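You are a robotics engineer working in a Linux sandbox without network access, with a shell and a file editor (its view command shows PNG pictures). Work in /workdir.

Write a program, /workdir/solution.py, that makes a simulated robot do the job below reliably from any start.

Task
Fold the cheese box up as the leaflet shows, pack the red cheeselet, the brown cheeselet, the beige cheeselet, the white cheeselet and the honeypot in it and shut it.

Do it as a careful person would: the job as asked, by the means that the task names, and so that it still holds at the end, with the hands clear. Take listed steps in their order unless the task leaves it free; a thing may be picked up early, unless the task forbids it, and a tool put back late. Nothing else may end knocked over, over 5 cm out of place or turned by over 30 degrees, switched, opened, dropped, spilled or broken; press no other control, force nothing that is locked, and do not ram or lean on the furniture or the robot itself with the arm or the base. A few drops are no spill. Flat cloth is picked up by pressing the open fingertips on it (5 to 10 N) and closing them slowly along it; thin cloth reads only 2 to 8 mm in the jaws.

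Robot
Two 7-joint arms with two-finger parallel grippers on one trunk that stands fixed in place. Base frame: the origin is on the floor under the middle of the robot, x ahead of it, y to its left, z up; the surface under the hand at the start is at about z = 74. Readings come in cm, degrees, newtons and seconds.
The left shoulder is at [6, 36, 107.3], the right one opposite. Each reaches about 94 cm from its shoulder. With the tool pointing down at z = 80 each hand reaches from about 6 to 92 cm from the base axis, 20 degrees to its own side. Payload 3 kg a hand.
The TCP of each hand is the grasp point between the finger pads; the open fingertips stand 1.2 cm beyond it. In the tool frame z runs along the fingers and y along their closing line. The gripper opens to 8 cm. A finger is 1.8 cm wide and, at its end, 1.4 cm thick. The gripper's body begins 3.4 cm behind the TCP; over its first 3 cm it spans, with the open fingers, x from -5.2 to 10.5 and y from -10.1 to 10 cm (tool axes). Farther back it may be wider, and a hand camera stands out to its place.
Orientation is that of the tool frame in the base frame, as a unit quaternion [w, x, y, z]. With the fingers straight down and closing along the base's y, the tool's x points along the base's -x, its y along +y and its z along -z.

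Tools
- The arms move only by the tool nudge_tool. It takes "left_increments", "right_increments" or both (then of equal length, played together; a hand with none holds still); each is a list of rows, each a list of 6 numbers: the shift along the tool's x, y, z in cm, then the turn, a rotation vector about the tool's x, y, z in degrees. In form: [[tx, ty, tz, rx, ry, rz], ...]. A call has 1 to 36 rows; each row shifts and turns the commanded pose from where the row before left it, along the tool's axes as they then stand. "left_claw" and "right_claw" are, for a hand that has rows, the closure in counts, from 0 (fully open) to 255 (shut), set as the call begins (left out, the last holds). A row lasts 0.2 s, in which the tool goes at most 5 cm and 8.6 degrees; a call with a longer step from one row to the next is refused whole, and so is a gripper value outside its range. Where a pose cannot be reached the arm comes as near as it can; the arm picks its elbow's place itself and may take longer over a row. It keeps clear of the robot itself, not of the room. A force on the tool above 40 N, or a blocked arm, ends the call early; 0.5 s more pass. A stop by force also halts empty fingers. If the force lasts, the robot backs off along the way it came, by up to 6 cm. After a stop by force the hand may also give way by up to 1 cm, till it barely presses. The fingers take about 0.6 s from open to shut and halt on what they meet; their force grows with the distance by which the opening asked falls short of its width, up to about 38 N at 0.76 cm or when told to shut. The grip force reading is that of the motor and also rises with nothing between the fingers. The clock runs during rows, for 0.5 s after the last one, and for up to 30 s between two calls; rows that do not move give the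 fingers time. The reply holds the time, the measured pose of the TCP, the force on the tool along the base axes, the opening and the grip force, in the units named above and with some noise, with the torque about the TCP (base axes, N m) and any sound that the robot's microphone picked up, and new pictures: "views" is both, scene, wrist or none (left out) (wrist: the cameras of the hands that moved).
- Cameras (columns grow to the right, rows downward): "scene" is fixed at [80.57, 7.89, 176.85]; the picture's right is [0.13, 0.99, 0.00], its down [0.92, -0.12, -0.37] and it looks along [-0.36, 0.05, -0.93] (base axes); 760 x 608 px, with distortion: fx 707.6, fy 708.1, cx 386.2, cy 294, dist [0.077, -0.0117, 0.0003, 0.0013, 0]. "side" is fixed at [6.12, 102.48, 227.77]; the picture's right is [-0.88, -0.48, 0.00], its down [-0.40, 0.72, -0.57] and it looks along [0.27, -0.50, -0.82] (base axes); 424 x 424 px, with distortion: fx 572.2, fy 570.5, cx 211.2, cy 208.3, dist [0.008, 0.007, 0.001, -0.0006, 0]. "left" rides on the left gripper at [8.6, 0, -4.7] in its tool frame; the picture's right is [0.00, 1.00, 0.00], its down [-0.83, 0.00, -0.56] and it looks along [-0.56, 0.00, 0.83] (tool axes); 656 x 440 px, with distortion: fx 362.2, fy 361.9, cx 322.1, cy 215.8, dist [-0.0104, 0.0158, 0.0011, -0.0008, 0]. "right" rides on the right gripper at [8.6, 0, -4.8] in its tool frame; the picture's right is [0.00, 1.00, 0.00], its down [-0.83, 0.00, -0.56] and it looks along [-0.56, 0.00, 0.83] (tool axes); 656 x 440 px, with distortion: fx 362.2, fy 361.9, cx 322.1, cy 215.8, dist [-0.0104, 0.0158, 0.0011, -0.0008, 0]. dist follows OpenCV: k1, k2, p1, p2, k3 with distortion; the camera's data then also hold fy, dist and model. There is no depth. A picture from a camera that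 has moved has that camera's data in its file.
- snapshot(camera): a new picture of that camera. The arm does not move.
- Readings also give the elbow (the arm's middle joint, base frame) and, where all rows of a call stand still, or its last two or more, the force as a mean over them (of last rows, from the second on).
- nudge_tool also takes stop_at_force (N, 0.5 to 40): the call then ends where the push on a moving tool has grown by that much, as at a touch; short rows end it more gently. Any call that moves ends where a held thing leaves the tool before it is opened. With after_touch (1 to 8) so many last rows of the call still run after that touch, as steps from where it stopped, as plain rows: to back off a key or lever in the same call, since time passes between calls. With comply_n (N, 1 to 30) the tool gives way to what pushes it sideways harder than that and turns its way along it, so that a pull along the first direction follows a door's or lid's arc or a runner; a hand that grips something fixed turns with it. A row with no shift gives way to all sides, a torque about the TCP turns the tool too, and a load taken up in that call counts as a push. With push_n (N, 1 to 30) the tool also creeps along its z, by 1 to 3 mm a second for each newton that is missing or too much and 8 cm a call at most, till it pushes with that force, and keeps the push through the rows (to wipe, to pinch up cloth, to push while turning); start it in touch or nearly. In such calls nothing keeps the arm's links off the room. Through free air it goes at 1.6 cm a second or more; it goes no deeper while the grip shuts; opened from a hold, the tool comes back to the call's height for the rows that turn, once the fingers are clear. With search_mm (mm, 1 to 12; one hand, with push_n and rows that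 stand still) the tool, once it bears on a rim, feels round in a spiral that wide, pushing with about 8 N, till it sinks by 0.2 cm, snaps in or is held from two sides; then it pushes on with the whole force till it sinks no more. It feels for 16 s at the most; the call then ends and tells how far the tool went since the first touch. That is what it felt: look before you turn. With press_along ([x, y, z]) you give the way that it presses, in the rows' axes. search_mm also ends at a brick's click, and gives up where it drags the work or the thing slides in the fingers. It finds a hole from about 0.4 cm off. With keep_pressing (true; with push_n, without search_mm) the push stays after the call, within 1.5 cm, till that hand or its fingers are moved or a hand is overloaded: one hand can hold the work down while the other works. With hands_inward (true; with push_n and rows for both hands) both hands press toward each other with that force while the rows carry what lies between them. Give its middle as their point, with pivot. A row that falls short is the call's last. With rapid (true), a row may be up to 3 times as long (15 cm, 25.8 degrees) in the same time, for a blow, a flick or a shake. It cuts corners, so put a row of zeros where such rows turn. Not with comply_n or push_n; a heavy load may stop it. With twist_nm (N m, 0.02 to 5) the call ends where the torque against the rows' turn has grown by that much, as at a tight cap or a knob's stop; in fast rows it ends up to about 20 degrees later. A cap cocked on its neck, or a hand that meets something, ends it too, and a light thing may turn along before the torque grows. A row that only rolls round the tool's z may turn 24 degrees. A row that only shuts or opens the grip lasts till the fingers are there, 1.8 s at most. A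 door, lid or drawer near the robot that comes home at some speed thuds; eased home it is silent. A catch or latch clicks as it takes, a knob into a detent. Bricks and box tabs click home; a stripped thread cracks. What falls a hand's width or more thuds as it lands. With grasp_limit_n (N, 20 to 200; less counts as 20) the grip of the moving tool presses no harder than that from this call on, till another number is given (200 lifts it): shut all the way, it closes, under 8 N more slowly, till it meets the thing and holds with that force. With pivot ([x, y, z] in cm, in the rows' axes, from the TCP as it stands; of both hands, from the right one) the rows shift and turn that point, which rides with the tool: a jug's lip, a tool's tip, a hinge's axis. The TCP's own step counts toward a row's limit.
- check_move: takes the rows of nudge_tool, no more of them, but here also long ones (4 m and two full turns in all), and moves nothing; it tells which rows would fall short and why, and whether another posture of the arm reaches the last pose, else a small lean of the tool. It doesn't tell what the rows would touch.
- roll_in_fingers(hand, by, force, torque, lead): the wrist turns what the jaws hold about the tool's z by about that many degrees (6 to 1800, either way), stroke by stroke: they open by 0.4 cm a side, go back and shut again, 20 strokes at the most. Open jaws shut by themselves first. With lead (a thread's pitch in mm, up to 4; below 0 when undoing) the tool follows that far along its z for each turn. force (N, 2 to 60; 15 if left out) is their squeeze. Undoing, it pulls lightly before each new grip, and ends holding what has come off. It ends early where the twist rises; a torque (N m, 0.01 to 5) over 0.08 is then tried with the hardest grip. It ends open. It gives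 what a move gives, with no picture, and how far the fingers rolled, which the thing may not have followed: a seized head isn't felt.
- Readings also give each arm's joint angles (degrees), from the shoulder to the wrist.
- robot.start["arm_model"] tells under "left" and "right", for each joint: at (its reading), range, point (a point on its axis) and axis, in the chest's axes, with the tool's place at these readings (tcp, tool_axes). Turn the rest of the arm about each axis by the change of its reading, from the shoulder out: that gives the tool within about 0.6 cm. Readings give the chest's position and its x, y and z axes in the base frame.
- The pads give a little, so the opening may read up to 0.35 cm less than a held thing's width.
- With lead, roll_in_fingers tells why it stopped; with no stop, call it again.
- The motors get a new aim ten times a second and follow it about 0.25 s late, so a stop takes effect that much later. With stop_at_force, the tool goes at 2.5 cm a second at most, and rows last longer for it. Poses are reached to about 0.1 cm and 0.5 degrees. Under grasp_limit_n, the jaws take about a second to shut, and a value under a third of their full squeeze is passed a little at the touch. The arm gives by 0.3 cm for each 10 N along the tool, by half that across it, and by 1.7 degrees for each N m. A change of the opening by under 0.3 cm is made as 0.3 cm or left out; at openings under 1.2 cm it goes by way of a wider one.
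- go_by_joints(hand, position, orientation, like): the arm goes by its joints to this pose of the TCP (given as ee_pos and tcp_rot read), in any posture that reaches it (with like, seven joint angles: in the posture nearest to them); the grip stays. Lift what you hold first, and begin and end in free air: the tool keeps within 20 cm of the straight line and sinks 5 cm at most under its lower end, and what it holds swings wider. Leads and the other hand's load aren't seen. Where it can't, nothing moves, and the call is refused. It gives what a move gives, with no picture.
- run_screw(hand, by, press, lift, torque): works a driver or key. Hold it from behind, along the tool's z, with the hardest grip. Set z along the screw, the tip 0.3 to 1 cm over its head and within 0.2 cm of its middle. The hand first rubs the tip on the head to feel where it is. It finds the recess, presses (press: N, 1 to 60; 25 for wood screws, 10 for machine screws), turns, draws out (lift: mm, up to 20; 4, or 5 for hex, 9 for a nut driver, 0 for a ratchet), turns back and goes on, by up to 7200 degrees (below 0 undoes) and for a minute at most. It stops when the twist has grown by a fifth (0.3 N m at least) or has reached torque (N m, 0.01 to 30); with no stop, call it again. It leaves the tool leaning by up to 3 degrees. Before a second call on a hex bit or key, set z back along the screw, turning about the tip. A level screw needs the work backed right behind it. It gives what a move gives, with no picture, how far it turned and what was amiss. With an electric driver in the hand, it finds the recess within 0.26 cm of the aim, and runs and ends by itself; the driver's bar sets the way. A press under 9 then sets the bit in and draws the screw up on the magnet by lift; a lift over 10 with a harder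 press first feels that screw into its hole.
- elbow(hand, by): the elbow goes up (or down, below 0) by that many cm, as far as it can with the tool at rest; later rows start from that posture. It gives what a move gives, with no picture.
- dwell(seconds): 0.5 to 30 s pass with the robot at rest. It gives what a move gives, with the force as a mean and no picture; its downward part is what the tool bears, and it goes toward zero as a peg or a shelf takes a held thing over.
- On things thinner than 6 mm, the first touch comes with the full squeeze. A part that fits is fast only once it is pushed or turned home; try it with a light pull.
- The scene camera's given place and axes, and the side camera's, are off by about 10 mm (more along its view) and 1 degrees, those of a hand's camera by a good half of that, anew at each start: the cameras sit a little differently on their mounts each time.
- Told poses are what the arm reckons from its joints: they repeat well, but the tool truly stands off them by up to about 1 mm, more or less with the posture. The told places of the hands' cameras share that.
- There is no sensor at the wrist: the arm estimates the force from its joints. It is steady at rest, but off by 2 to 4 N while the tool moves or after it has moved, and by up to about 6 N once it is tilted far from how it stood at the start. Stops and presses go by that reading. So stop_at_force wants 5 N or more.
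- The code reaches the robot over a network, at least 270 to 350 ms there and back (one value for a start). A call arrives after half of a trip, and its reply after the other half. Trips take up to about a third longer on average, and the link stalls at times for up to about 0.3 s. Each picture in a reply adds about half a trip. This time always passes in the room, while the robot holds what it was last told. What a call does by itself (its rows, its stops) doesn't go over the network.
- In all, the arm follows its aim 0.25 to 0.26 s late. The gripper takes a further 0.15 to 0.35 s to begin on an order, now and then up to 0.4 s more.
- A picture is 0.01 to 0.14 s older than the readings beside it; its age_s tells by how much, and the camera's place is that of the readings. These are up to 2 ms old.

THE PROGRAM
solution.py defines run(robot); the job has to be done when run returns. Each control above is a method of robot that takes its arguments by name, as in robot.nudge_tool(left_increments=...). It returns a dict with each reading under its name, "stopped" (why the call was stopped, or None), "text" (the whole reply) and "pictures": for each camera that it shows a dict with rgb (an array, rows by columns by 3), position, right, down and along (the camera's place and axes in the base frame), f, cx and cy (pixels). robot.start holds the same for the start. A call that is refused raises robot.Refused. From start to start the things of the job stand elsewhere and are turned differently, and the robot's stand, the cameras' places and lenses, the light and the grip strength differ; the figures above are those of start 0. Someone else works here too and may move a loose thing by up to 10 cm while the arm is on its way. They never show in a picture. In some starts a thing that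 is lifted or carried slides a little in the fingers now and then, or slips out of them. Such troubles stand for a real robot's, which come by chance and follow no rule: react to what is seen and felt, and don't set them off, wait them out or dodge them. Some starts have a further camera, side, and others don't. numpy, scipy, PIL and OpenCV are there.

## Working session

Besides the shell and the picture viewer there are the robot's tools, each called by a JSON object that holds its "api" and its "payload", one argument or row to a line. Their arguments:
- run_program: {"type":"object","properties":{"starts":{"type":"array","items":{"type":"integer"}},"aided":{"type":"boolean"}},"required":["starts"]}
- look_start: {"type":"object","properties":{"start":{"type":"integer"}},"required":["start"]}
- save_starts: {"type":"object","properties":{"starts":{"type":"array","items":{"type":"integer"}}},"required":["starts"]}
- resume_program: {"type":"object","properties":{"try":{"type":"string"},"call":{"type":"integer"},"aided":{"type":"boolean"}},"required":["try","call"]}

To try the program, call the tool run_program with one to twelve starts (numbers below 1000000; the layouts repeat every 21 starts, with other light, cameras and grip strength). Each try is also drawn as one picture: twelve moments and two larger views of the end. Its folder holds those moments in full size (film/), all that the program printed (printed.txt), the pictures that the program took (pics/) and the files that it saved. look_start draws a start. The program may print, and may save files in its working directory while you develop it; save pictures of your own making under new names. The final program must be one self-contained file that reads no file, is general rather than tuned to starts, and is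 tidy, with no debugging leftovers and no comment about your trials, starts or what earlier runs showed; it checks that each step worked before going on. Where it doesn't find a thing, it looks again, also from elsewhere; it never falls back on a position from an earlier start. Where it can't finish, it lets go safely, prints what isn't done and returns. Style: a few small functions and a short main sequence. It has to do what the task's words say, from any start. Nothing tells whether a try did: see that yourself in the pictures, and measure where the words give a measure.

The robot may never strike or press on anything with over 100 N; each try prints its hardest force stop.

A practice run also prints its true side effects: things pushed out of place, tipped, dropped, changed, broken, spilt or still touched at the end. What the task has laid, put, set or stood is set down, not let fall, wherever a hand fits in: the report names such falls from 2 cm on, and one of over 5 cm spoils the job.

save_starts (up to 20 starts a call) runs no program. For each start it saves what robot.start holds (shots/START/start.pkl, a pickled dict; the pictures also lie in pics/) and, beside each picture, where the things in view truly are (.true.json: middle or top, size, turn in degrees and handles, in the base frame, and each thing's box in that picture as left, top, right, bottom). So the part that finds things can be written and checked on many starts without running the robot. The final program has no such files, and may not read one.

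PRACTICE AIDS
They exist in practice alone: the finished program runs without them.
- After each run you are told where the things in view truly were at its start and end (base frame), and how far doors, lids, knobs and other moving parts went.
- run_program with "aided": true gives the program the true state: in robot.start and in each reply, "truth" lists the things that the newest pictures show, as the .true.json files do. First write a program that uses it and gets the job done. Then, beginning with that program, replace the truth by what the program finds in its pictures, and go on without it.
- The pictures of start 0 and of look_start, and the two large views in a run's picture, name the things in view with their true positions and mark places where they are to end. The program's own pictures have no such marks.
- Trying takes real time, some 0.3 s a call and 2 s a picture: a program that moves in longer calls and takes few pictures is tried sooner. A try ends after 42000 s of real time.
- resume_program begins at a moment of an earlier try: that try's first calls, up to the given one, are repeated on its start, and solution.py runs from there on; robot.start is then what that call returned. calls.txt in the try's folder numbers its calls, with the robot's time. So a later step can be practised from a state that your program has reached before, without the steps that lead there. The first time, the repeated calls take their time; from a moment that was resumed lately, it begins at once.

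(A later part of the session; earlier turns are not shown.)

View /workdir/dev/v.png

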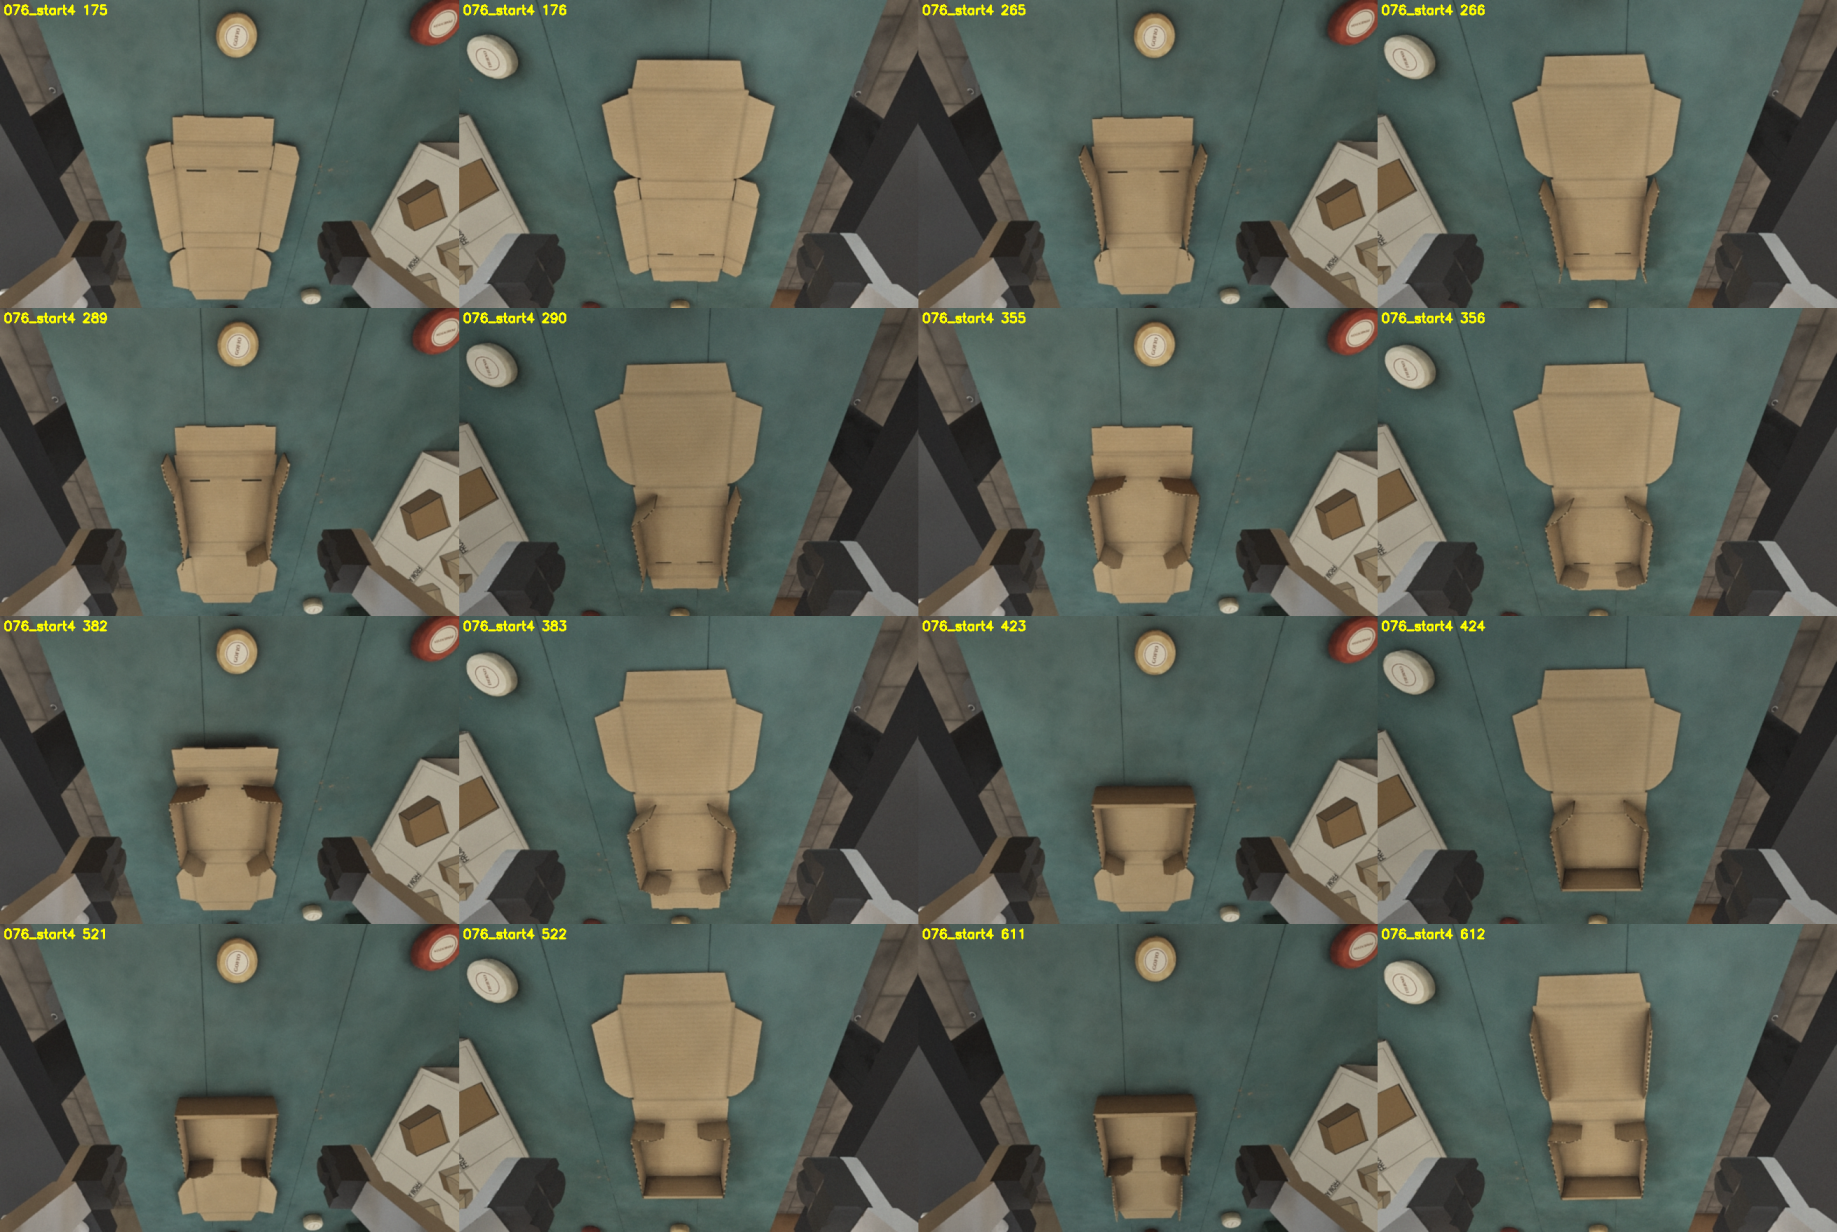

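```bash
cd /workdir && ls && wc -l src/* && cat src/1_core.py
```

```text
__pycache__
dev
pics
runs
shots
solution.py
src
start0
  195 src/1_core.py
  322 src/2_see.py
  193 src/3_carry.py
  275 src/4_fold.py
   87 src/5_main.py
 1072 total
"""Folds the cheese box, packs it and shuts it.

Lengths are in cm and angles in degrees. The box frame has its origin on the table under the middle of
the box's base; U runs across the box, away from the robot, and V runs toward the lid.
"""
from itertools import product

import cv2
import numpy as np
from scipy.optimize import least_squares
from scipy.spatial.transform import Rotation

TABLE = 74.0
TIP = 1.25          # from the TCP to the fingertips
FINGER = 1.38       # thickness of a fingertip
SHOULDER = np.array([6.0, 36.0])
ELBOW_OUT = [-98, 44, 112, 133, -42, 72, -54]
STILL = [[0.0] * 6]
U, V, UP = np.eye(3)


class Failed(Exception):
    """A step did not go as planned."""


def sin(angle):
    return np.sin(np.radians(angle))


def cos(angle):
    return np.cos(np.radians(angle))


def turn(axis, angle):
    return Rotation.from_rotvec(np.radians(angle) * np.asarray(axis, float)).as_matrix()


def span(first, last, step):
    return np.linspace(first, last, int(np.ceil(abs(last - first) / step)) + 1)


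class Frame:
    """Axes on the table: V is turned by yaw from the base's y, and U lies to its right (hand 1) or left (-1)."""

    def __init__(self, x=0.0, y=0.0, yaw=0.0, hand=1):
        self.x, self.y, self.yaw, self.hand = x, y, yaw, hand
        self.origin = np.array([x, y, TABLE])
        self.axes = turn(UP, yaw) * [hand, 1, 1]

    def point(self, local):
        return self.origin + np.asarray(local, float) @ self.axes.T

    def local(self, point):
        return (np.asarray(point, float) - self.origin) @ self.axes

    def tool(self, tip, camera, along=-UP):
        """Pose of the TCP with the fingertips at tip, pointing along, and the camera on that side of them."""
        z = self.axes @ along / np.linalg.norm(along)
        x = self.axes @ camera
        x = x - z * (x @ z)
        x /= np.linalg.norm(x)
        return self.point(tip) - TIP * z, np.column_stack([x, np.cross(z, x), z])


ROOM = Frame()


class Hand:
    """One arm, moved through absolute poses (position, rotation matrix)."""

    def __init__(self, robot, name):
        self.robot, self.name = robot, name
        self.side = 1 if name == "left" else -1
        self.shoulder = SHOULDER * [1, self.side]
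        self.home = ROOM.tool([52, 33 * self.side, 30], self.side * V)
        self.mount = np.zeros(6)
        self.other = None
        self.pressing = False
        self.read(robot.start)
        self.aim = self.pose

    def read(self, reply):
        w, x, y, z = reply[self.name + "_tcp_rot"]
        self.pose = np.array(reply[self.name + "_ee_pos"]), Rotation.from_quat([x, y, z, w]).as_matrix()
        self.force = np.array(reply[self.name + "_ft_force"])
        self.gap = reply[self.name + "_finger_gap"]
        self.reply = reply

    def tip(self):
        return self.pose[0] + TIP * self.pose[1][:, 2]

    def rows(self, poses, step):
        (here, axes), rows = self.aim, []
        for there, goal in poses:
            spin = Rotation.from_matrix(axes.T @ goal).as_rotvec()
            count = int(max(np.linalg.norm(there - here) / step, np.degrees(np.linalg.norm(spin)) / 8.4)) + 1
            for i in range(count):
                now = axes @ Rotation.from_rotvec(spin * i / count).as_matrix()
                rows.append((np.r_[(there - here) @ now, np.degrees(spin)] / count).tolist())
            here, axes = there, goal
        self.aim = here, axes
        return rows

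    def play(self, rows, gap=None, **options):
        """Runs the rows and tells whether the hand got to their end."""
        if gap is not None:
            options[self.name + "_claw"] = int(round(255 * (1 - gap / 8)))
        for i in range(0, len(rows), 36):
            self.read(self.robot.nudge_tool(**{self.name + "_increments": rows[i:i + 36]}, **options))
            if self.reply["stopped"] or "out of reach" in self.reply["text"]:
                break
        else:
            if np.linalg.norm(self.pose[0] - self.aim[0]) < 0.6 + 0.06 * np.linalg.norm(self.force):
                return True
        self.aim = self.pose
        return False

    def move(self, *poses, step=4.5, **options):
        if not self.play(self.rows(poses, min(step, 2.5) if self.other.pressing else step), **options):
            raise Failed(f"the {self.name} hand fell short ({self.reply['stopped'] or 'out of reach'})")

    def shift(self, by, **options):
        self.move((self.aim[0] + by, self.aim[1]), **options)

    def feel(self, by, force=6, step=0.15):
        """Shifts until the hand touches something, and tells whether it did."""
        return not self.play(self.rows([(self.aim[0] + by, self.aim[1])], step), stop_at_force=force)

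    def touch_table(self):
        """Lowers the fingertips gently, and tells whether they met the table."""
        if self.feel((TABLE + 0.3 - self.tip()[2]) * UP):
            raise Failed("the fingers did not get down beside the card")
        return self.feel(-0.8 * UP, step=0.05)

    def grip(self, gap, **options):
        self.play(STILL, gap=gap, **options)

    def wait(self, seconds):
        if seconds:
            self.robot.dwell(seconds=seconds)

    def press(self, force, by=(0, 0, 0), **options):
        """Presses on while shifting a little, and keeps pressing afterwards."""
        self.pressing = True
        rows = self.rows([(self.aim[0] + by, self.aim[1])], 1) + STILL * 3
        self.play(rows, push_n=force, keep_pressing=True, **options)

    def let_go(self):
        """Opens the fingers a little and draws them back."""
        self.ease()
        if self.gap < 7:
            self.grip(min(8, self.gap + 1.5), grasp_limit_n=200)
        if self.tip()[2] < TABLE + 20:
            self.play(self.rows([(self.aim[0] - 5 * self.aim[1][:, 2], self.aim[1])], 1))

    def ease(self, by=1.5 * UP, step=0.8):
        """Ends a press."""
        if self.pressing:
            self.aim, self.pressing = self.pose, False
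            self.play(self.rows([(self.aim[0] + by, self.aim[1])], step))
            self.aim = self.pose

    def rise(self, height):
        self.ease()
        lack = TABLE + height + TIP - self.aim[0][2]
        if lack > 0.1:
            self.shift(lack * UP)

    def reach(self, pose, height=7, **options):
        """Goes to a pose from above, travelling with the fingertips at least that high."""
        self.rise(height)
        (here, axes), (there, goal) = self.aim, pose
        way = [(np.array([there[0], there[1], max(TABLE + height + TIP, there[2])]), goal)]
        if axes[:, 0] @ goal[:, 0] < -0.7:
            way.insert(0, (here, self.home[1]))
        self.move(*way, **options)
        self.aim = self.pose
        self.move(pose)

    def repose(self, pose, joints):
        """Goes to a pose in free air in the posture that is nearest to these joint angles."""
        x, y, z, w = Rotation.from_matrix(pose[1]).as_quat()
        self.read(self.robot.go_by_joints(hand=self.name, position=pose[0].tolist(), orientation=[w, x, y, z], like=joints))
        self.aim = self.pose

    def go_home(self):
        """Returns to the viewpoint beside the box, with the elbow swung out of the other arm's way."""
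        if np.linalg.norm(self.pose[0] - self.home[0]) < 1:
            return
        self.rise(7)
        if abs(self.pose[0][1] - self.other.pose[0][1]) < 22:
            self.shift(8 * self.side * V)
        self.rise(24)
        self.move(self.home, gap=8)
        self.repose(self.home, ELBOW_OUT)
```

```bash
cd /workdir && cat src/2_see.py
```

```text
# The blank: each panel's parent and its corners (u, v) while flat. The first two corners are its hinge.
CARD = 0.3
PANELS = {"base": (None, [(-8.65, -9.15), (8.65, -9.15), (8.65, 9.15), (-8.65, 9.15)])}
for _name, _parent, _start, _end, _half, _tip in (
        ("front", "base", -9.15, -14.06, 8.7, 8.7), ("top", "front", -14.06, -14.75, 8.5, 8.5),
        ("inner", "top", -14.75, -19.5, 8.35, 8.1), ("back", "base", 9.15, 14.06, 8.5, 8.5),
        ("lid", "back", 14.06, 31.37, 8.2, 8.2), ("flap", "lid", 31.37, 35.35, 7.65, 6.5)):
    PANELS[_name] = _parent, [(-_half, _start), (_half, _start), (_tip, _end), (-_tip, _end)]
for _s in (-1, 1):
    PANELS["side", _s] = "base", [(8.65 * _s, -8.8), (8.65 * _s, 8.8), (13.5 * _s, 8.8), (13.5 * _s, -8.8)]
    for _e, _end in ((-1, 14.7), (1, 14.45)):
        PANELS["ear", _s, _e] = ("side", _s), [(u * _s, v * _e) for u, v in (
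            (8.85, 8.8), (13.35, 8.8), (13.35, _end - 1.8), (12.35, _end), (8.85, _end))]
    PANELS["wing", _s] = "lid", [(u * _s, v) for u, v in (
        (8.2, 30.6), (8.2, 14.7), (9.8, 15.4), (11.15, 16.9), (12.2, 19.1), (12.2, 29.1))]


def rim_points(corners):
    """Points along a panel's rim, each with the rim's direction there, the panel lying to its left."""
    corners = np.c_[corners, np.zeros(len(corners))]
    if np.cross(corners[1] - corners[0], corners[2] - corners[1])[2] < 0:
        corners = corners[::-1]
    points = []
    for first, last in zip(corners, np.roll(corners, -1, 0)):
        length = np.linalg.norm(last - first)
        count = max(1, int(length / 0.6))
        points += [(first + (last - first) * (i + 0.5) / count, (last - first) / length) for i in range(count)]
    return np.array(points)


RIMS = {name: rim_points(corners) for name, (_, corners) in PANELS.items()}


class Box(Frame):
    """Where the box lies and how far each panel is folded up from its parent."""

    def __init__(self, x, y, yaw, hand=1, angle=None):
        super().__init__(x, y, yaw, hand)
        self.angle = angle or dict.fromkeys(PANELS, 0.0)
        self.placed = {"base": (self.axes, self.point(CARD / 2 * UP))}
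        for name, (parent, corners) in list(PANELS.items())[1:]:
            first, second, third = np.c_[corners[:3], np.zeros(3)]
            axis = (second - first) / np.linalg.norm(second - first)
            spin = turn(axis, self.angle[name] * np.sign(np.cross(axis, third - first)[2]))
            axes, origin = self.placed[parent]
            self.placed[name] = axes @ spin, origin + axes @ (first - spin @ first)

    def changed(self, by=(0, 0, 0), angle=()):
        return Box(self.x + by[0], self.y + by[1], self.yaw + by[2], self.hand, {**self.angle, **dict(angle)})

    def on(self, name, flat):
        """Where points of the flat blank are now."""
        axes, origin = self.placed[name]
        return origin + np.asarray(flat, float) @ axes.T

    def corners(self, name):
        flat = np.array(PANELS[name][1])
        return self.on(name, np.vstack([np.c_[flat, np.full(len(flat), z)] for z in (-CARD / 2, CARD / 2)]))

    def rims(self):
        """All rim points, and at each the rim's direction, the way out of the panel and the panel's normal."""
        parts = []
        for name, rim in RIMS.items():
            axes = self.placed[name][0]
            parts.append([self.on(name, rim[:, 0]), rim[:, 1] @ axes.T, np.cross(rim[:, 1], UP) @ axes.T,
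                          np.tile(axes[:, 2], (len(rim), 1))])
        return np.concatenate(parts, axis=1)


def sample(image, pixels):
    """The image's values at these pixels (rows of points); NaN outside it."""
    return cv2.remap(image, np.float32(pixels), None, cv2.INTER_LINEAR, borderValue=(np.nan,) * 4)


class View:
    """A picture from a hand's camera, with its colours taken relative to the table's."""

    def __init__(self, hand, picture, tool, gap):
        self.hand, self.picture = hand, picture
        self.shape = picture["rgb"].shape[:2]
        rgb = cv2.GaussianBlur(np.float32(picture["rgb"]), (0, 0), 0.8) + 3
        rgb[self.fingers(tool, gap)] = np.nan
        colour = np.log(rgb / rgb[..., 1:2])
        colour[..., 1] = np.log(rgb[..., 1])
        table = (colour[..., 0] < -0.07) & (colour[..., 2] > colour[..., 0] + 0.08)
        usual = np.median(colour[table], axis=0)
        self.colour = colour - usual
        self.warmth = (rgb[..., 0] - np.exp(usual[0] - usual[2]) * rgb[..., 2]) / np.exp(usual[1])

    def fingers(self, tool, gap):
        mask = np.zeros(self.shape, np.uint8)
        for side in (-1, 1):
            corners = [(x, side * (gap / 2 + y), z) for z, thick in ((1.6, 2.0), (-2.6, 3.4))
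                       for x in (-1.6, 1.6) for y in (-0.5, thick)]
            pixels = self.project(tool[0] + np.array(corners) @ tool[1].T)
            cv2.fillConvexPoly(mask, cv2.convexHull(np.int32(pixels)), 1)
        return mask > 0

    def camera(self, mount=None):
        mount = self.hand.mount if mount is None else mount
        axes = np.column_stack([self.picture[key] for key in ("right", "down", "along")])
        return self.picture["position"] + axes @ mount[:3], axes @ turn(mount[3:], 1)

    def project(self, points, mount=None):
        position, axes = self.camera(mount)
        x, y, z = np.moveaxis((points - position) @ axes, -1, 0)
        x, y = (np.clip(value / np.maximum(z, 0.1), -2, 2) for value in (x, y))
        lens = self.picture
        k1, k2, p1, p2, k3 = lens.get("dist", [0] * 5)
        r = np.minimum(x * x + y * y, 1.5)
        gain = 1 + r * (k1 + r * (k2 + r * k3))
        return np.stack([lens["cx"] + lens["f"] * (x * gain + 2 * p1 * x * y + p2 * (r + 2 * x * x)),
                         lens["cy"] + lens.get("fy", lens["f"]) * (y * gain + 2 * p2 * x * y + p1 * (r + 2 * y * y))], -1)

    def mask(self, box):
        mask = np.zeros(self.shape, np.uint8)
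        for name in PANELS:
            cv2.fillConvexPoly(mask, cv2.convexHull(np.int32(16 * self.project(box.corners(name)))), 1, shift=4)
        return np.float32(mask)

    def rims(self, rims, mount=None):
        """The rim points in the picture, at the card's outer face, and the way out of their panel."""
        point, along, out, normal = rims
        pixel, ahead, outside, face = self.project(
            np.array([point, point + 0.1 * along, point + 0.1 * out, point + CARD / 2 * normal]), mount)
        across = (ahead - pixel)[:, ::-1] * [1, -1]
        across /= np.linalg.norm(across, axis=1, keepdims=True) + 1e-9
        across *= np.sign(np.sum(across * (outside - pixel), 1, keepdims=True))
        return pixel + across * np.abs(np.sum(across * (face - pixel), 1, keepdims=True)), across

    def outline(self, box, reach):
        """Follows the box's outline against the table: which rim points show there, and where."""
        pixel, across = self.rims(box.rims())
        ray = lambda steps: pixel[:, None] + across[:, None] * np.asarray(steps)[:, None]
        free = (sample(self.mask(box), ray([2, 3.5, 5])) < 0.1).all(1)
        steps = np.arange(-reach - 2, reach + 2.1, 0.5)
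        warmth = sample(self.warmth, ray(steps))
        fall = np.nan_to_num(warmth[:, :-6] - warmth[:, 6:]) * (warmth[:, 6:] < 0.5 * warmth[:, :-6])
        best = np.argmax(fall[:, 1:-1], 1) + 1
        before, peak, after = (fall[np.arange(len(fall)), best + i] for i in (-1, 0, 1))
        found = free & (peak > 0.12) & (peak >= before) & (peak >= after) & np.isfinite(warmth).all(1)
        offset = steps[best + 3] + 0.25 * (after - before) / np.maximum(2 * peak - before - after, 1e-6)
        return found, (pixel + across * offset[:, None])[found], across[found], free & np.isfinite(warmth).all(1)


def fit(box, views, hinges=(), calibrate=False, reaches=(10, 5, 2.5)):
    """Moves the box, these hinges and, if asked, the cameras on their mounts till the outline fits."""
    hands = list(dict.fromkeys(view.hand for view in views)) if calibrate else []
    for reach in reaches:
        seen = [view.outline(box, reach) for view in views]

        def moved(values):
            return box.changed(values[:3], {name: box.angle[name] + by for name, by in zip(hinges, values[3:])})

        def errors(values):
            rims, mounts = moved(values).rims(), dict(zip(hands, values[3 + len(hinges):].reshape(-1, 6)))
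            misses = [np.sum((view.rims(rims[:, found], mounts.get(view.hand))[0] - pixel) * across, 1)
                      for view, (found, pixel, across, _) in zip(views, seen)]
            return np.concatenate([*misses, values[:3 + len(hinges)] * 0.1, values[3 + len(hinges):]])

        start = np.concatenate([np.zeros(3 + len(hinges)), *[hand.mount for hand in hands]])
        values = least_squares(errors, start, loss="soft_l1", f_scale=reach / 5, max_nfev=8).x
        for hand, mount in zip(hands, values[3 + len(hinges):].reshape(-1, 6)):
            hand.mount = mount
        good = np.sum(np.abs(errors(values)[:-len(values)]) < 1.5) / max(1, sum(part[3].sum() for part in seen))
        box = moved(values)
    return box, good


def grid(height, low=(12, -90), high=(120, 90), step=0.5):
    x, y = np.meshgrid(np.arange(low[0], high[0], step), np.arange(low[1], high[1], step), indexing="ij")
    return np.dstack([x, y, np.full_like(x, TABLE + height)])


def find_blank(views):
    """Searches the whole table for the flat blank."""
    cells = grid(CARD)
    warm = [sample(view.warmth, view.project(cells)) for view in views]
    card = sum(np.where(np.isfinite(w), np.where(w > 0.25, 1, -1), 0) for w in warm).clip(-1, 1)
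    card = np.pad(np.float32(card), 80)
    best = -np.inf, None
    for yaw in range(-180, 180, 3):
        shape, blank = np.zeros((161, 161), np.uint8), Box(0, 0, yaw)
        for name in PANELS:
            cv2.fillConvexPoly(shape, cv2.convexHull(np.int32(np.round(blank.corners(name)[:, 1::-1] * 2 + 80))), 1)
        pattern = 4.0 * np.float32(shape) - 3 * cv2.dilate(shape, np.ones((7, 7))) - 0.7 * cv2.erode(shape, np.ones((9, 9)))
        _, score, _, (j, i) = cv2.minMaxLoc(cv2.matchTemplate(card, np.float32(pattern), cv2.TM_CCORR))
        if score > best[0]:
            best = score, Box(*cells[i, j, :2], yaw)
    return best[1]


# Each item's radius and height, and the colours of two rings round its label, taken relative to the label's.
ITEMS = {"red cheeselet": (2.6, 2.3, (0.52, -0.77, -0.12), (0.46, -0.95, -0.1)),
         "brown cheeselet": (2.6, 2.3, (0.23, -0.5, -0.27), (0.2, -0.73, -0.24)),
         "beige cheeselet": (2.6, 2.3, (0.06, -0.13, -0.15), (0.01, -0.44, -0.12)),
         "white cheeselet": (2.6, 2.3, (-0.01, -0.03, 0), (-0.07, -0.34, 0)),
         "honeypot": (2.15, 3.0, (0.07, -0.28, -0.32), (-0.06, -0.82, -0.12))}
WHITE = (0.28, 0.58, -0.07)


def likeness(colour, usual, leeway=1.0):
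    return np.nan_to_num(np.exp(-np.sum(((colour - usual) / (leeway * np.array([0.14, 0.45, 0.13]))) ** 2, -1)))


def item_scores(view, name, low, high, step):
    """How well this item's white label and the rings round it fit at each cell of a grid."""
    radius, height, border, flank = ITEMS[name]
    cells = grid(height, low, high, step)
    colour, foot = (sample(view.colour, view.project(cells - drop * UP)) for drop in (0, height))
    distance = step * np.hypot(*(np.indices((2 * int(4 / step) + 1,) * 2) - int(4 / step)))

    def mean(image, inner, outer):
        ring = np.float32(np.clip(np.minimum(distance - inner, outer - distance) / step + 0.5, 0, 1))
        return cv2.filter2D(np.nan_to_num(np.float32(image)), -1, ring / ring.sum())

    white, label = likeness(colour, WHITE), mean(colour, -1, 1.4)
    beyond = np.where(np.isnan(colour[..., 0]), 0.35, np.minimum(white, likeness(np.where(np.isnan(foot), colour, foot), WHITE)))
    alone = mean(white, -1, 1.4) - 3 * mean(beyond, radius + 0.3, radius + 1.3)
    return (alone * mean(colour[..., 0] > 0.12, 1.6, 2) ** 2 * likeness(mean(colour, 1.6, 2.1) - label, border, [1.4, 0.8, 1.5])
            * likeness(mean(colour, 2.2, 2.5) - label, flank, [1.3, 0.7, 1.2]))


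def find_items(views, middle=(66, 0), reach=(54, 90), step=0.3, least=0.25):
    """Where these items show in a part of the table. The best match takes its place first."""
    low, high = np.subtract(middle, reach), np.add(middle, reach)
    cells, found = grid(0, low, high, step)[..., :2], {}
    scores = {name: np.max([item_scores(view, name, low, high, step) for view in views], 0).clip(0) for name in ITEMS}
    scores["white cheeselet"] **= 2     # it has to match well, since a corner of paper resembles it
    while scores:
        name = max(scores, key=lambda name: scores[name].max())
        score = scores.pop(name)
        if score.max() > least:
            found[name] = cells.reshape(-1, 2)[score.argmax()]
            for rest in scores.values():
                rest[np.linalg.norm(cells - found[name], axis=-1) < 4] = 0
    return found


def centred(view, name, place):
    """The middle of an item's outline against the table."""
    radius, height = ITEMS[name][:2]
    for _ in range(3):
        cells = grid(0.6 * height, place - 4, place + 4.05, 0.1)
        inside = np.linalg.norm(cells[..., :2] - place, axis=-1) < radius + 0.8
        place = cells[inside & (sample(view.colour, view.project(cells))[..., 0] > 0.12)][:, :2].mean(0)
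    return place


class Table:
    """A map of the table: its near edge, its bare part, and how far each cell is from what stands at its back."""

    def __init__(self, views, blank, items):
        cells = grid(0, step=1)
        self.cells = cells[..., :2]
        bare = np.any([likeness(sample(view.colour, view.project(cells)), 0, [0.8, 1.5, 0.6]) > 0.3 for view in views], 0)
        bare = cv2.morphologyEx(np.uint8(bare), cv2.MORPH_OPEN, np.ones((3, 3))) > 0
        x, middle = cells[..., 0], np.abs(cells[0, :, 1]) < 30
        self.edge = np.percentile(x[np.argmax(bare, 0), 0][middle], 30)
        u, v, _ = np.moveaxis(blank.local(cells), -1, 0)
        bare |= (np.abs(u) < 15) & (v > -21) & (v < 37) & (x > self.edge)
        for place in items.values():
            bare |= np.linalg.norm(self.cells - place, axis=-1) < 6
        bare = cv2.morphologyEx(np.uint8(bare), cv2.MORPH_CLOSE, np.ones((5, 5)))
        self.far = x[(bare == 0) & middle & (x > self.edge + 25)].min(initial=x.max())
        self.margin = cv2.distanceTransform(bare, cv2.DIST_L2, 5)
        self.room = cv2.distanceTransform(bare | (x < self.far - 3), cv2.DIST_L2, 5)

    def room_at(self, points):
        i, j = np.clip(np.round(points[:, :2] - self.cells[0, 0]), 0, np.array(self.room.shape) - 1).astype(int).T
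        return self.room[i, j]


class Bench:
    """Both hands, and what their cameras last saw."""

    def __init__(self, robot):
        self.robot = robot
        self.hands = left, right = Hand(robot, "left"), Hand(robot, "right")
        left.other, right.other = right, left
        self.box = self.table = self.goal = self.front = self.rear = None
        self.items = {}

    def view(self, hand):
        return View(hand, self.robot.snapshot(camera=hand.name)["pictures"][hand.name], hand.pose, hand.gap)

    def views_from(self, x, y, height):
        """Pictures of the table from high above."""
        views = []
        for hand in sorted(self.hands, key=lambda hand: hand.side * hand.pose[0][1]):
            hand.reach(ROOM.tool([x, y * hand.side, height], -U), 36, gap=8)
        for hand in self.hands:
            views.append(self.view(hand))
        self.go_home()
        return views

    def go_home(self):
        for hand in sorted(self.hands, key=lambda hand: hand.pressing):
            hand.go_home()

    def let_go(self):
        for hand in sorted(self.hands, key=lambda hand: hand.pressing):
            hand.let_go()

    def survey(self):
        """Finds the flat blank and the items, and learns from the blank how the cameras sit."""
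        views = []
        for x, y, height in ((40, 30, 46), (52, 22, 42), (32, 42, 46)):
            views += self.views_from(x, y, height) + [self.view(hand) for hand in self.hands]
            self.box, good = fit(find_blank(views), views, calibrate=True, reaches=(14, 7, 3.5, 2.5))
            self.items = find_items(views)
            if good > 0.7 and len(self.items) == len(ITEMS):
                self.table = Table(views, self.box, self.items)
                return
        raise Failed("the box and the five items were not all found")

    def look(self, hinges=()):
        views = [self.view(hand) for hand in self.hands]
        self.box, good = fit(find_blank(views), views)
        self.items.update(find_items(views))
```

```bash
cd /workdir && cat src/3_carry.py
```

```text
GRASP = 1.0         # height of the fingertips above an item's foot
CARRY = 7.5         # and above the table while they carry it into the box
SLOTS = dict(zip(ITEMS, [(3.9, -3.9), (-3.9, -3.9), (3.9, 3.9), (-3.9, 3.9), (0, 0)]))
MIDDLE = np.array([0, 7.0, 0])      # the flat blank's centre of friction, and its friction's mean radius
GYRATION = 17.5
CORNERS = np.vstack([rim[::4, 0] for rim in RIMS.values()])
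# Where a fingertip can push the flat blank, each with the way out of its rim there.
PUSHES = [(np.array([u * s, v, 0]), out * [s, 1, 1]) for s in (-1, 1) for u, v, out in (
    (8.2, -17.8, U), (13.35, -11, U), (13.5, -5, U), (13.5, 0, U), (13.5, 4, U), (13.5, 7, U), (13.35, 11, U),
    (12.2, 21, U), (12.2, 27.5, U), (7, 33.7, U), (0.5, -19.5, -V), (5, -19.7, -V), (0.5, 35.35, V), (4.5, 35.35, V))]
BODY = np.array([(x, y, z) for x, y in ((-3, 10), (3, 10), (-3, -10), (3, -10), (3, 5), (3, -5), (10.5, 2), (10.5, -2), (-5, 0))
                 for z in (-3.4, -8)])


def heading(hand, angle):
    """Level direction for the camera: 0 is toward the robot, 90 outward, 180 ahead."""
    return -cos(angle) * U + sin(angle) * hand.side * V


def item_pose(place, height, camera, lean):
    return ROOM.tool([*place, height], camera, sin(lean) * camera - cos(lean) * UP)


def nearest_hand(bench, place):
    return min(bench.hands, key=lambda hand: np.linalg.norm(place - hand.shoulder))


def approach(bench, hand, place, lean):
    """The camera's direction for a hand at this place, such that the gripper keeps off what stands about."""
    x, y = place - hand.shoulder
    ahead = 180 - np.degrees(np.arctan2(y * hand.side, x))
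    angles = ahead + np.array([0, -12, 12, -24, 24]) if lean > 6 else [90, 60, 120, 30, 150, 0, 180]

    def room(angle):
        position, axes = item_pose(place, GRASP, heading(hand, angle), lean)
        return min(bench.table.room_at(position + BODY @ axes.T).min(), 3.5)

    return heading(hand, max(angles, key=room))


def pick_up(bench, name, lean, hand):
    """Takes the item, after a look at it from just above; leaning raises the camera's side of the hand."""
    radius = ITEMS[name][0]
    place = bench.items[name]
    camera = approach(bench, hand, place, lean)
    hand.reach(item_pose(place, 12, camera, lean), 22, gap=8)
    view = bench.view(hand)
    seen = find_items([view], place, 16, 0.2).get(name)
    if seen is not None:
        bench.items[name] = seen
    if seen is None or np.linalg.norm(seen - place) > 3:
        raise Failed(f"the {name} is no longer where it was")
    place = centred(view, name, seen)
    hand.move(item_pose(place, 4.5, camera, lean))
    if hand.feel((GRASP - 4.5) * UP, force=8, step=0.5):
        raise Failed(f"the fingers did not get down beside the {name}")
    hand.grip(0, grasp_limit_n=20)
    if abs(hand.gap - 2 * radius) > 0.7:
        raise Failed(f"the fingers missed the {name}")
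    return camera


def set_down(hand, name, pose):
    """Lowers the held item from above this pose till it stands, and lets go of it."""
    hand.move((pose[0] + 1.5 * UP, pose[1]), step=1, stop_at_force=10)
    hand.feel(-1.6 * UP)
    if abs(hand.gap - 2 * ITEMS[name][0]) > 0.7:
        raise Failed(f"the {name} slipped out")
    hand.grip(2 * ITEMS[name][0] + 0.7, grasp_limit_n=200)
    hand.shift(3 * UP, step=1)


def in_the_way(bench, places, path=(), margin=0):
    """Which of these places the blank passes on this path or its way in, or the fingers that fold it."""
    points = np.c_[places, np.zeros(len(places))]
    u, v, _ = bench.goal.local(points).T
    found = (np.abs(u) < 21.5 + margin) & (v > -31 - margin) & (v < 43 + margin)
    for pose in (bench.box, *path):
        u, v, _ = pose.local(points).T
        found |= np.hypot(np.maximum(np.abs(u) - 10, 0), np.maximum(np.abs(v - 7.9) - 24, 0)) < 9.5 + margin
    return found


def set_aside(bench, name, path=()):
    """Moves the item to the nearest free spot that an upright hand reaches well."""
    table, place = bench.table, bench.items[name]
    hand = nearest_hand(bench, place)
    lean = np.interp(np.linalg.norm(place - hand.shoulder), [76, 80.5, 83.5, 86, 88.4], [0, 10, 20, 28, 38])
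    spots = table.cells[(table.margin > 6) & (table.room > 12)]
    distance = np.linalg.norm(spots - hand.shoulder, axis=1)
    spots = spots[(distance > 38 + 0.8 * lean) & (distance < 74) & ~in_the_way(bench, spots, path, 2)]
    for other in bench.items.keys() - {name}:
        spots = spots[np.linalg.norm(spots - bench.items[other], axis=1) > 9.5]
    if not len(spots):
        raise Failed(f"there is no free spot for the {name}")
    spot = spots[np.argmin(np.linalg.norm(spots - place, axis=1))]
    pick_up(bench, name, lean, hand)
    pose = item_pose(spot, GRASP, approach(bench, hand, spot, lean), lean)
    hand.shift(4 * UP, step=1.5)
    hand.move((pose[0] + 4 * UP, pose[1]), step=2.5)
    set_down(hand, name, pose)
    bench.items[name] = spot


def packed(bench, name):
    return np.abs(bench.box.local([*bench.items[name], 0])[:2]).max() < 7.6 - ITEMS[name][0]


def pack(bench, name):
    """Carries the item low, round the raised lid, and sets it down in its slot."""
    box, place = bench.box, bench.items[name]
    hand = nearest_hand(bench, place)
    if np.linalg.norm(place - hand.shoulder) > 76:
        return set_aside(bench, name)
    slot, outward = np.array([*SLOTS[name], 0]), hand.side * box.hand
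    camera = outward * np.sign(slot[1]) * slot / np.linalg.norm(slot) if slot.any() else outward * V
    lean = 4 if camera @ slot >= 0 else 0
    at = lambda u, v, height, camera: box.tool([u, v, height], camera, sin(lean) * camera - cos(lean) * UP)
    pick_up(bench, name, lean, hand)
    hand.shift((CARRY - GRASP) * UP, step=1.5)
    u, v, _ = box.local(hand.tip())
    if v > 3:
        side = -1 if u < -10 else 1
        hand.shift(box.axes @ U * (np.clip(u, -21, 21) - u), step=2.5)
        hand.move(at(np.clip(u, -21, 21), v, CARRY, outward * V))
        hand.move(at(np.clip(u, -21, 21), v, CARRY, side * U), at(15 * side, v, CARRY, side * U), at(15 * side, 3, CARRY, side * U), step=2.5)
    hand.move(at(*slot[:2], CARRY, camera), step=2.5)
    set_down(hand, name, at(*slot[:2], GRASP + CARD, camera))
    hand.rise(24)
    bench.view(hand)
    bench.items[name] = box.point(slot)[:2]


def choose_place(bench):
    """The blank is folded lying across the robot, with its lid to the side that takes less turning."""
    side = 1 if cos(bench.box.yaw) > 0 else -1
    x = max(min(52, bench.table.far - 24), bench.table.edge + 17)
    bench.goal = Box(x, -4 * side, 90 - 90 * side, side)
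    bench.box = Box(bench.box.x, bench.box.y, bench.box.yaw, side)
    bench.rear, bench.front = bench.hands[::side]


def misplacement(frame, goal):
    return np.sqrt(np.mean(np.sum((frame.point(CORNERS) - goal.point(CORNERS)) ** 2, 1)))


def pushed(box, point, out):
    """The poses that a flat blank goes through when a fingertip pushes it at this point."""
    spin = np.degrees(box.hand * np.cross(point - MIDDLE, -out)[2] / GYRATION ** 2)
    path, middle = [box], box.point(MIDDLE)
    for step in (0.25,) * 8 + (0.5,) * 30:
        yaw = path[-1].yaw + spin * step
        turned = Frame(0, 0, yaw, box.hand)
        middle = middle - step * turned.axes @ out
        path.append(Frame(*(middle - turned.point(MIDDLE))[:2], yaw, box.hand))
    return path


def plan_push(bench):
    """The push that brings the blank nearest to its place and keeps blank and hand clear of other things."""
    box, table = bench.box, bench.table
    best = misplacement(box, bench.goal) - 0.1, None
    least = min(2.5, table.room_at(box.point(CORNERS)).min())
    for (point, out), hand in product(PUSHES, bench.hands):
        camera = approach(bench, hand, box.point(point + 2.5 * out)[:2], 0)
        path = pushed(box, point, out)
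        for i, pose in enumerate(path):
            tip = pose.point(point + (1.4 if i else 2.5) * out)
            position, axes = item_pose(tip[:2], 0, camera, 0)
            if (not 32 < np.linalg.norm(tip[:2] - hand.shoulder) < 77 or tip[1] * hand.side < -12
                    or table.room_at(position + BODY @ axes.T).min() < 0.5 or abs(pose.yaw - box.yaw) > 40
                    or table.room_at(pose.point(CORNERS)).min() < least or pose.point(MIDDLE)[0] < table.edge + 10):
                break
            left = misplacement(pose, bench.goal) - 0.001 * tip[1] * hand.side
            if i and left < best[0]:
                best = left, (hand, camera, point, out, path[:i + 1])
    if not best[1]:
        raise Failed("the blank cannot be pushed to its place")
    return best[1]


def push_blank(hand, camera, point, out, path):
    def at(pose, height, away=0.0):
        way = pose.axes @ out
        finger = 0.9 * abs(way @ camera) + FINGER * abs(np.cross(way, camera)[2])
        return item_pose(pose.point(point + (finger + away) * out)[:2], height, camera, 0)

    hand.reach(at(path[0], 1.0, 0.8), gap=0)
    over_table = hand.touch_table()
    height = hand.tip()[2] - TABLE + 0.06 if over_table else 0.14
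    hand.move(*[at(pose, height) for pose in path], at(path[-1], height + 0.3, 0.8), step=0.6)
```

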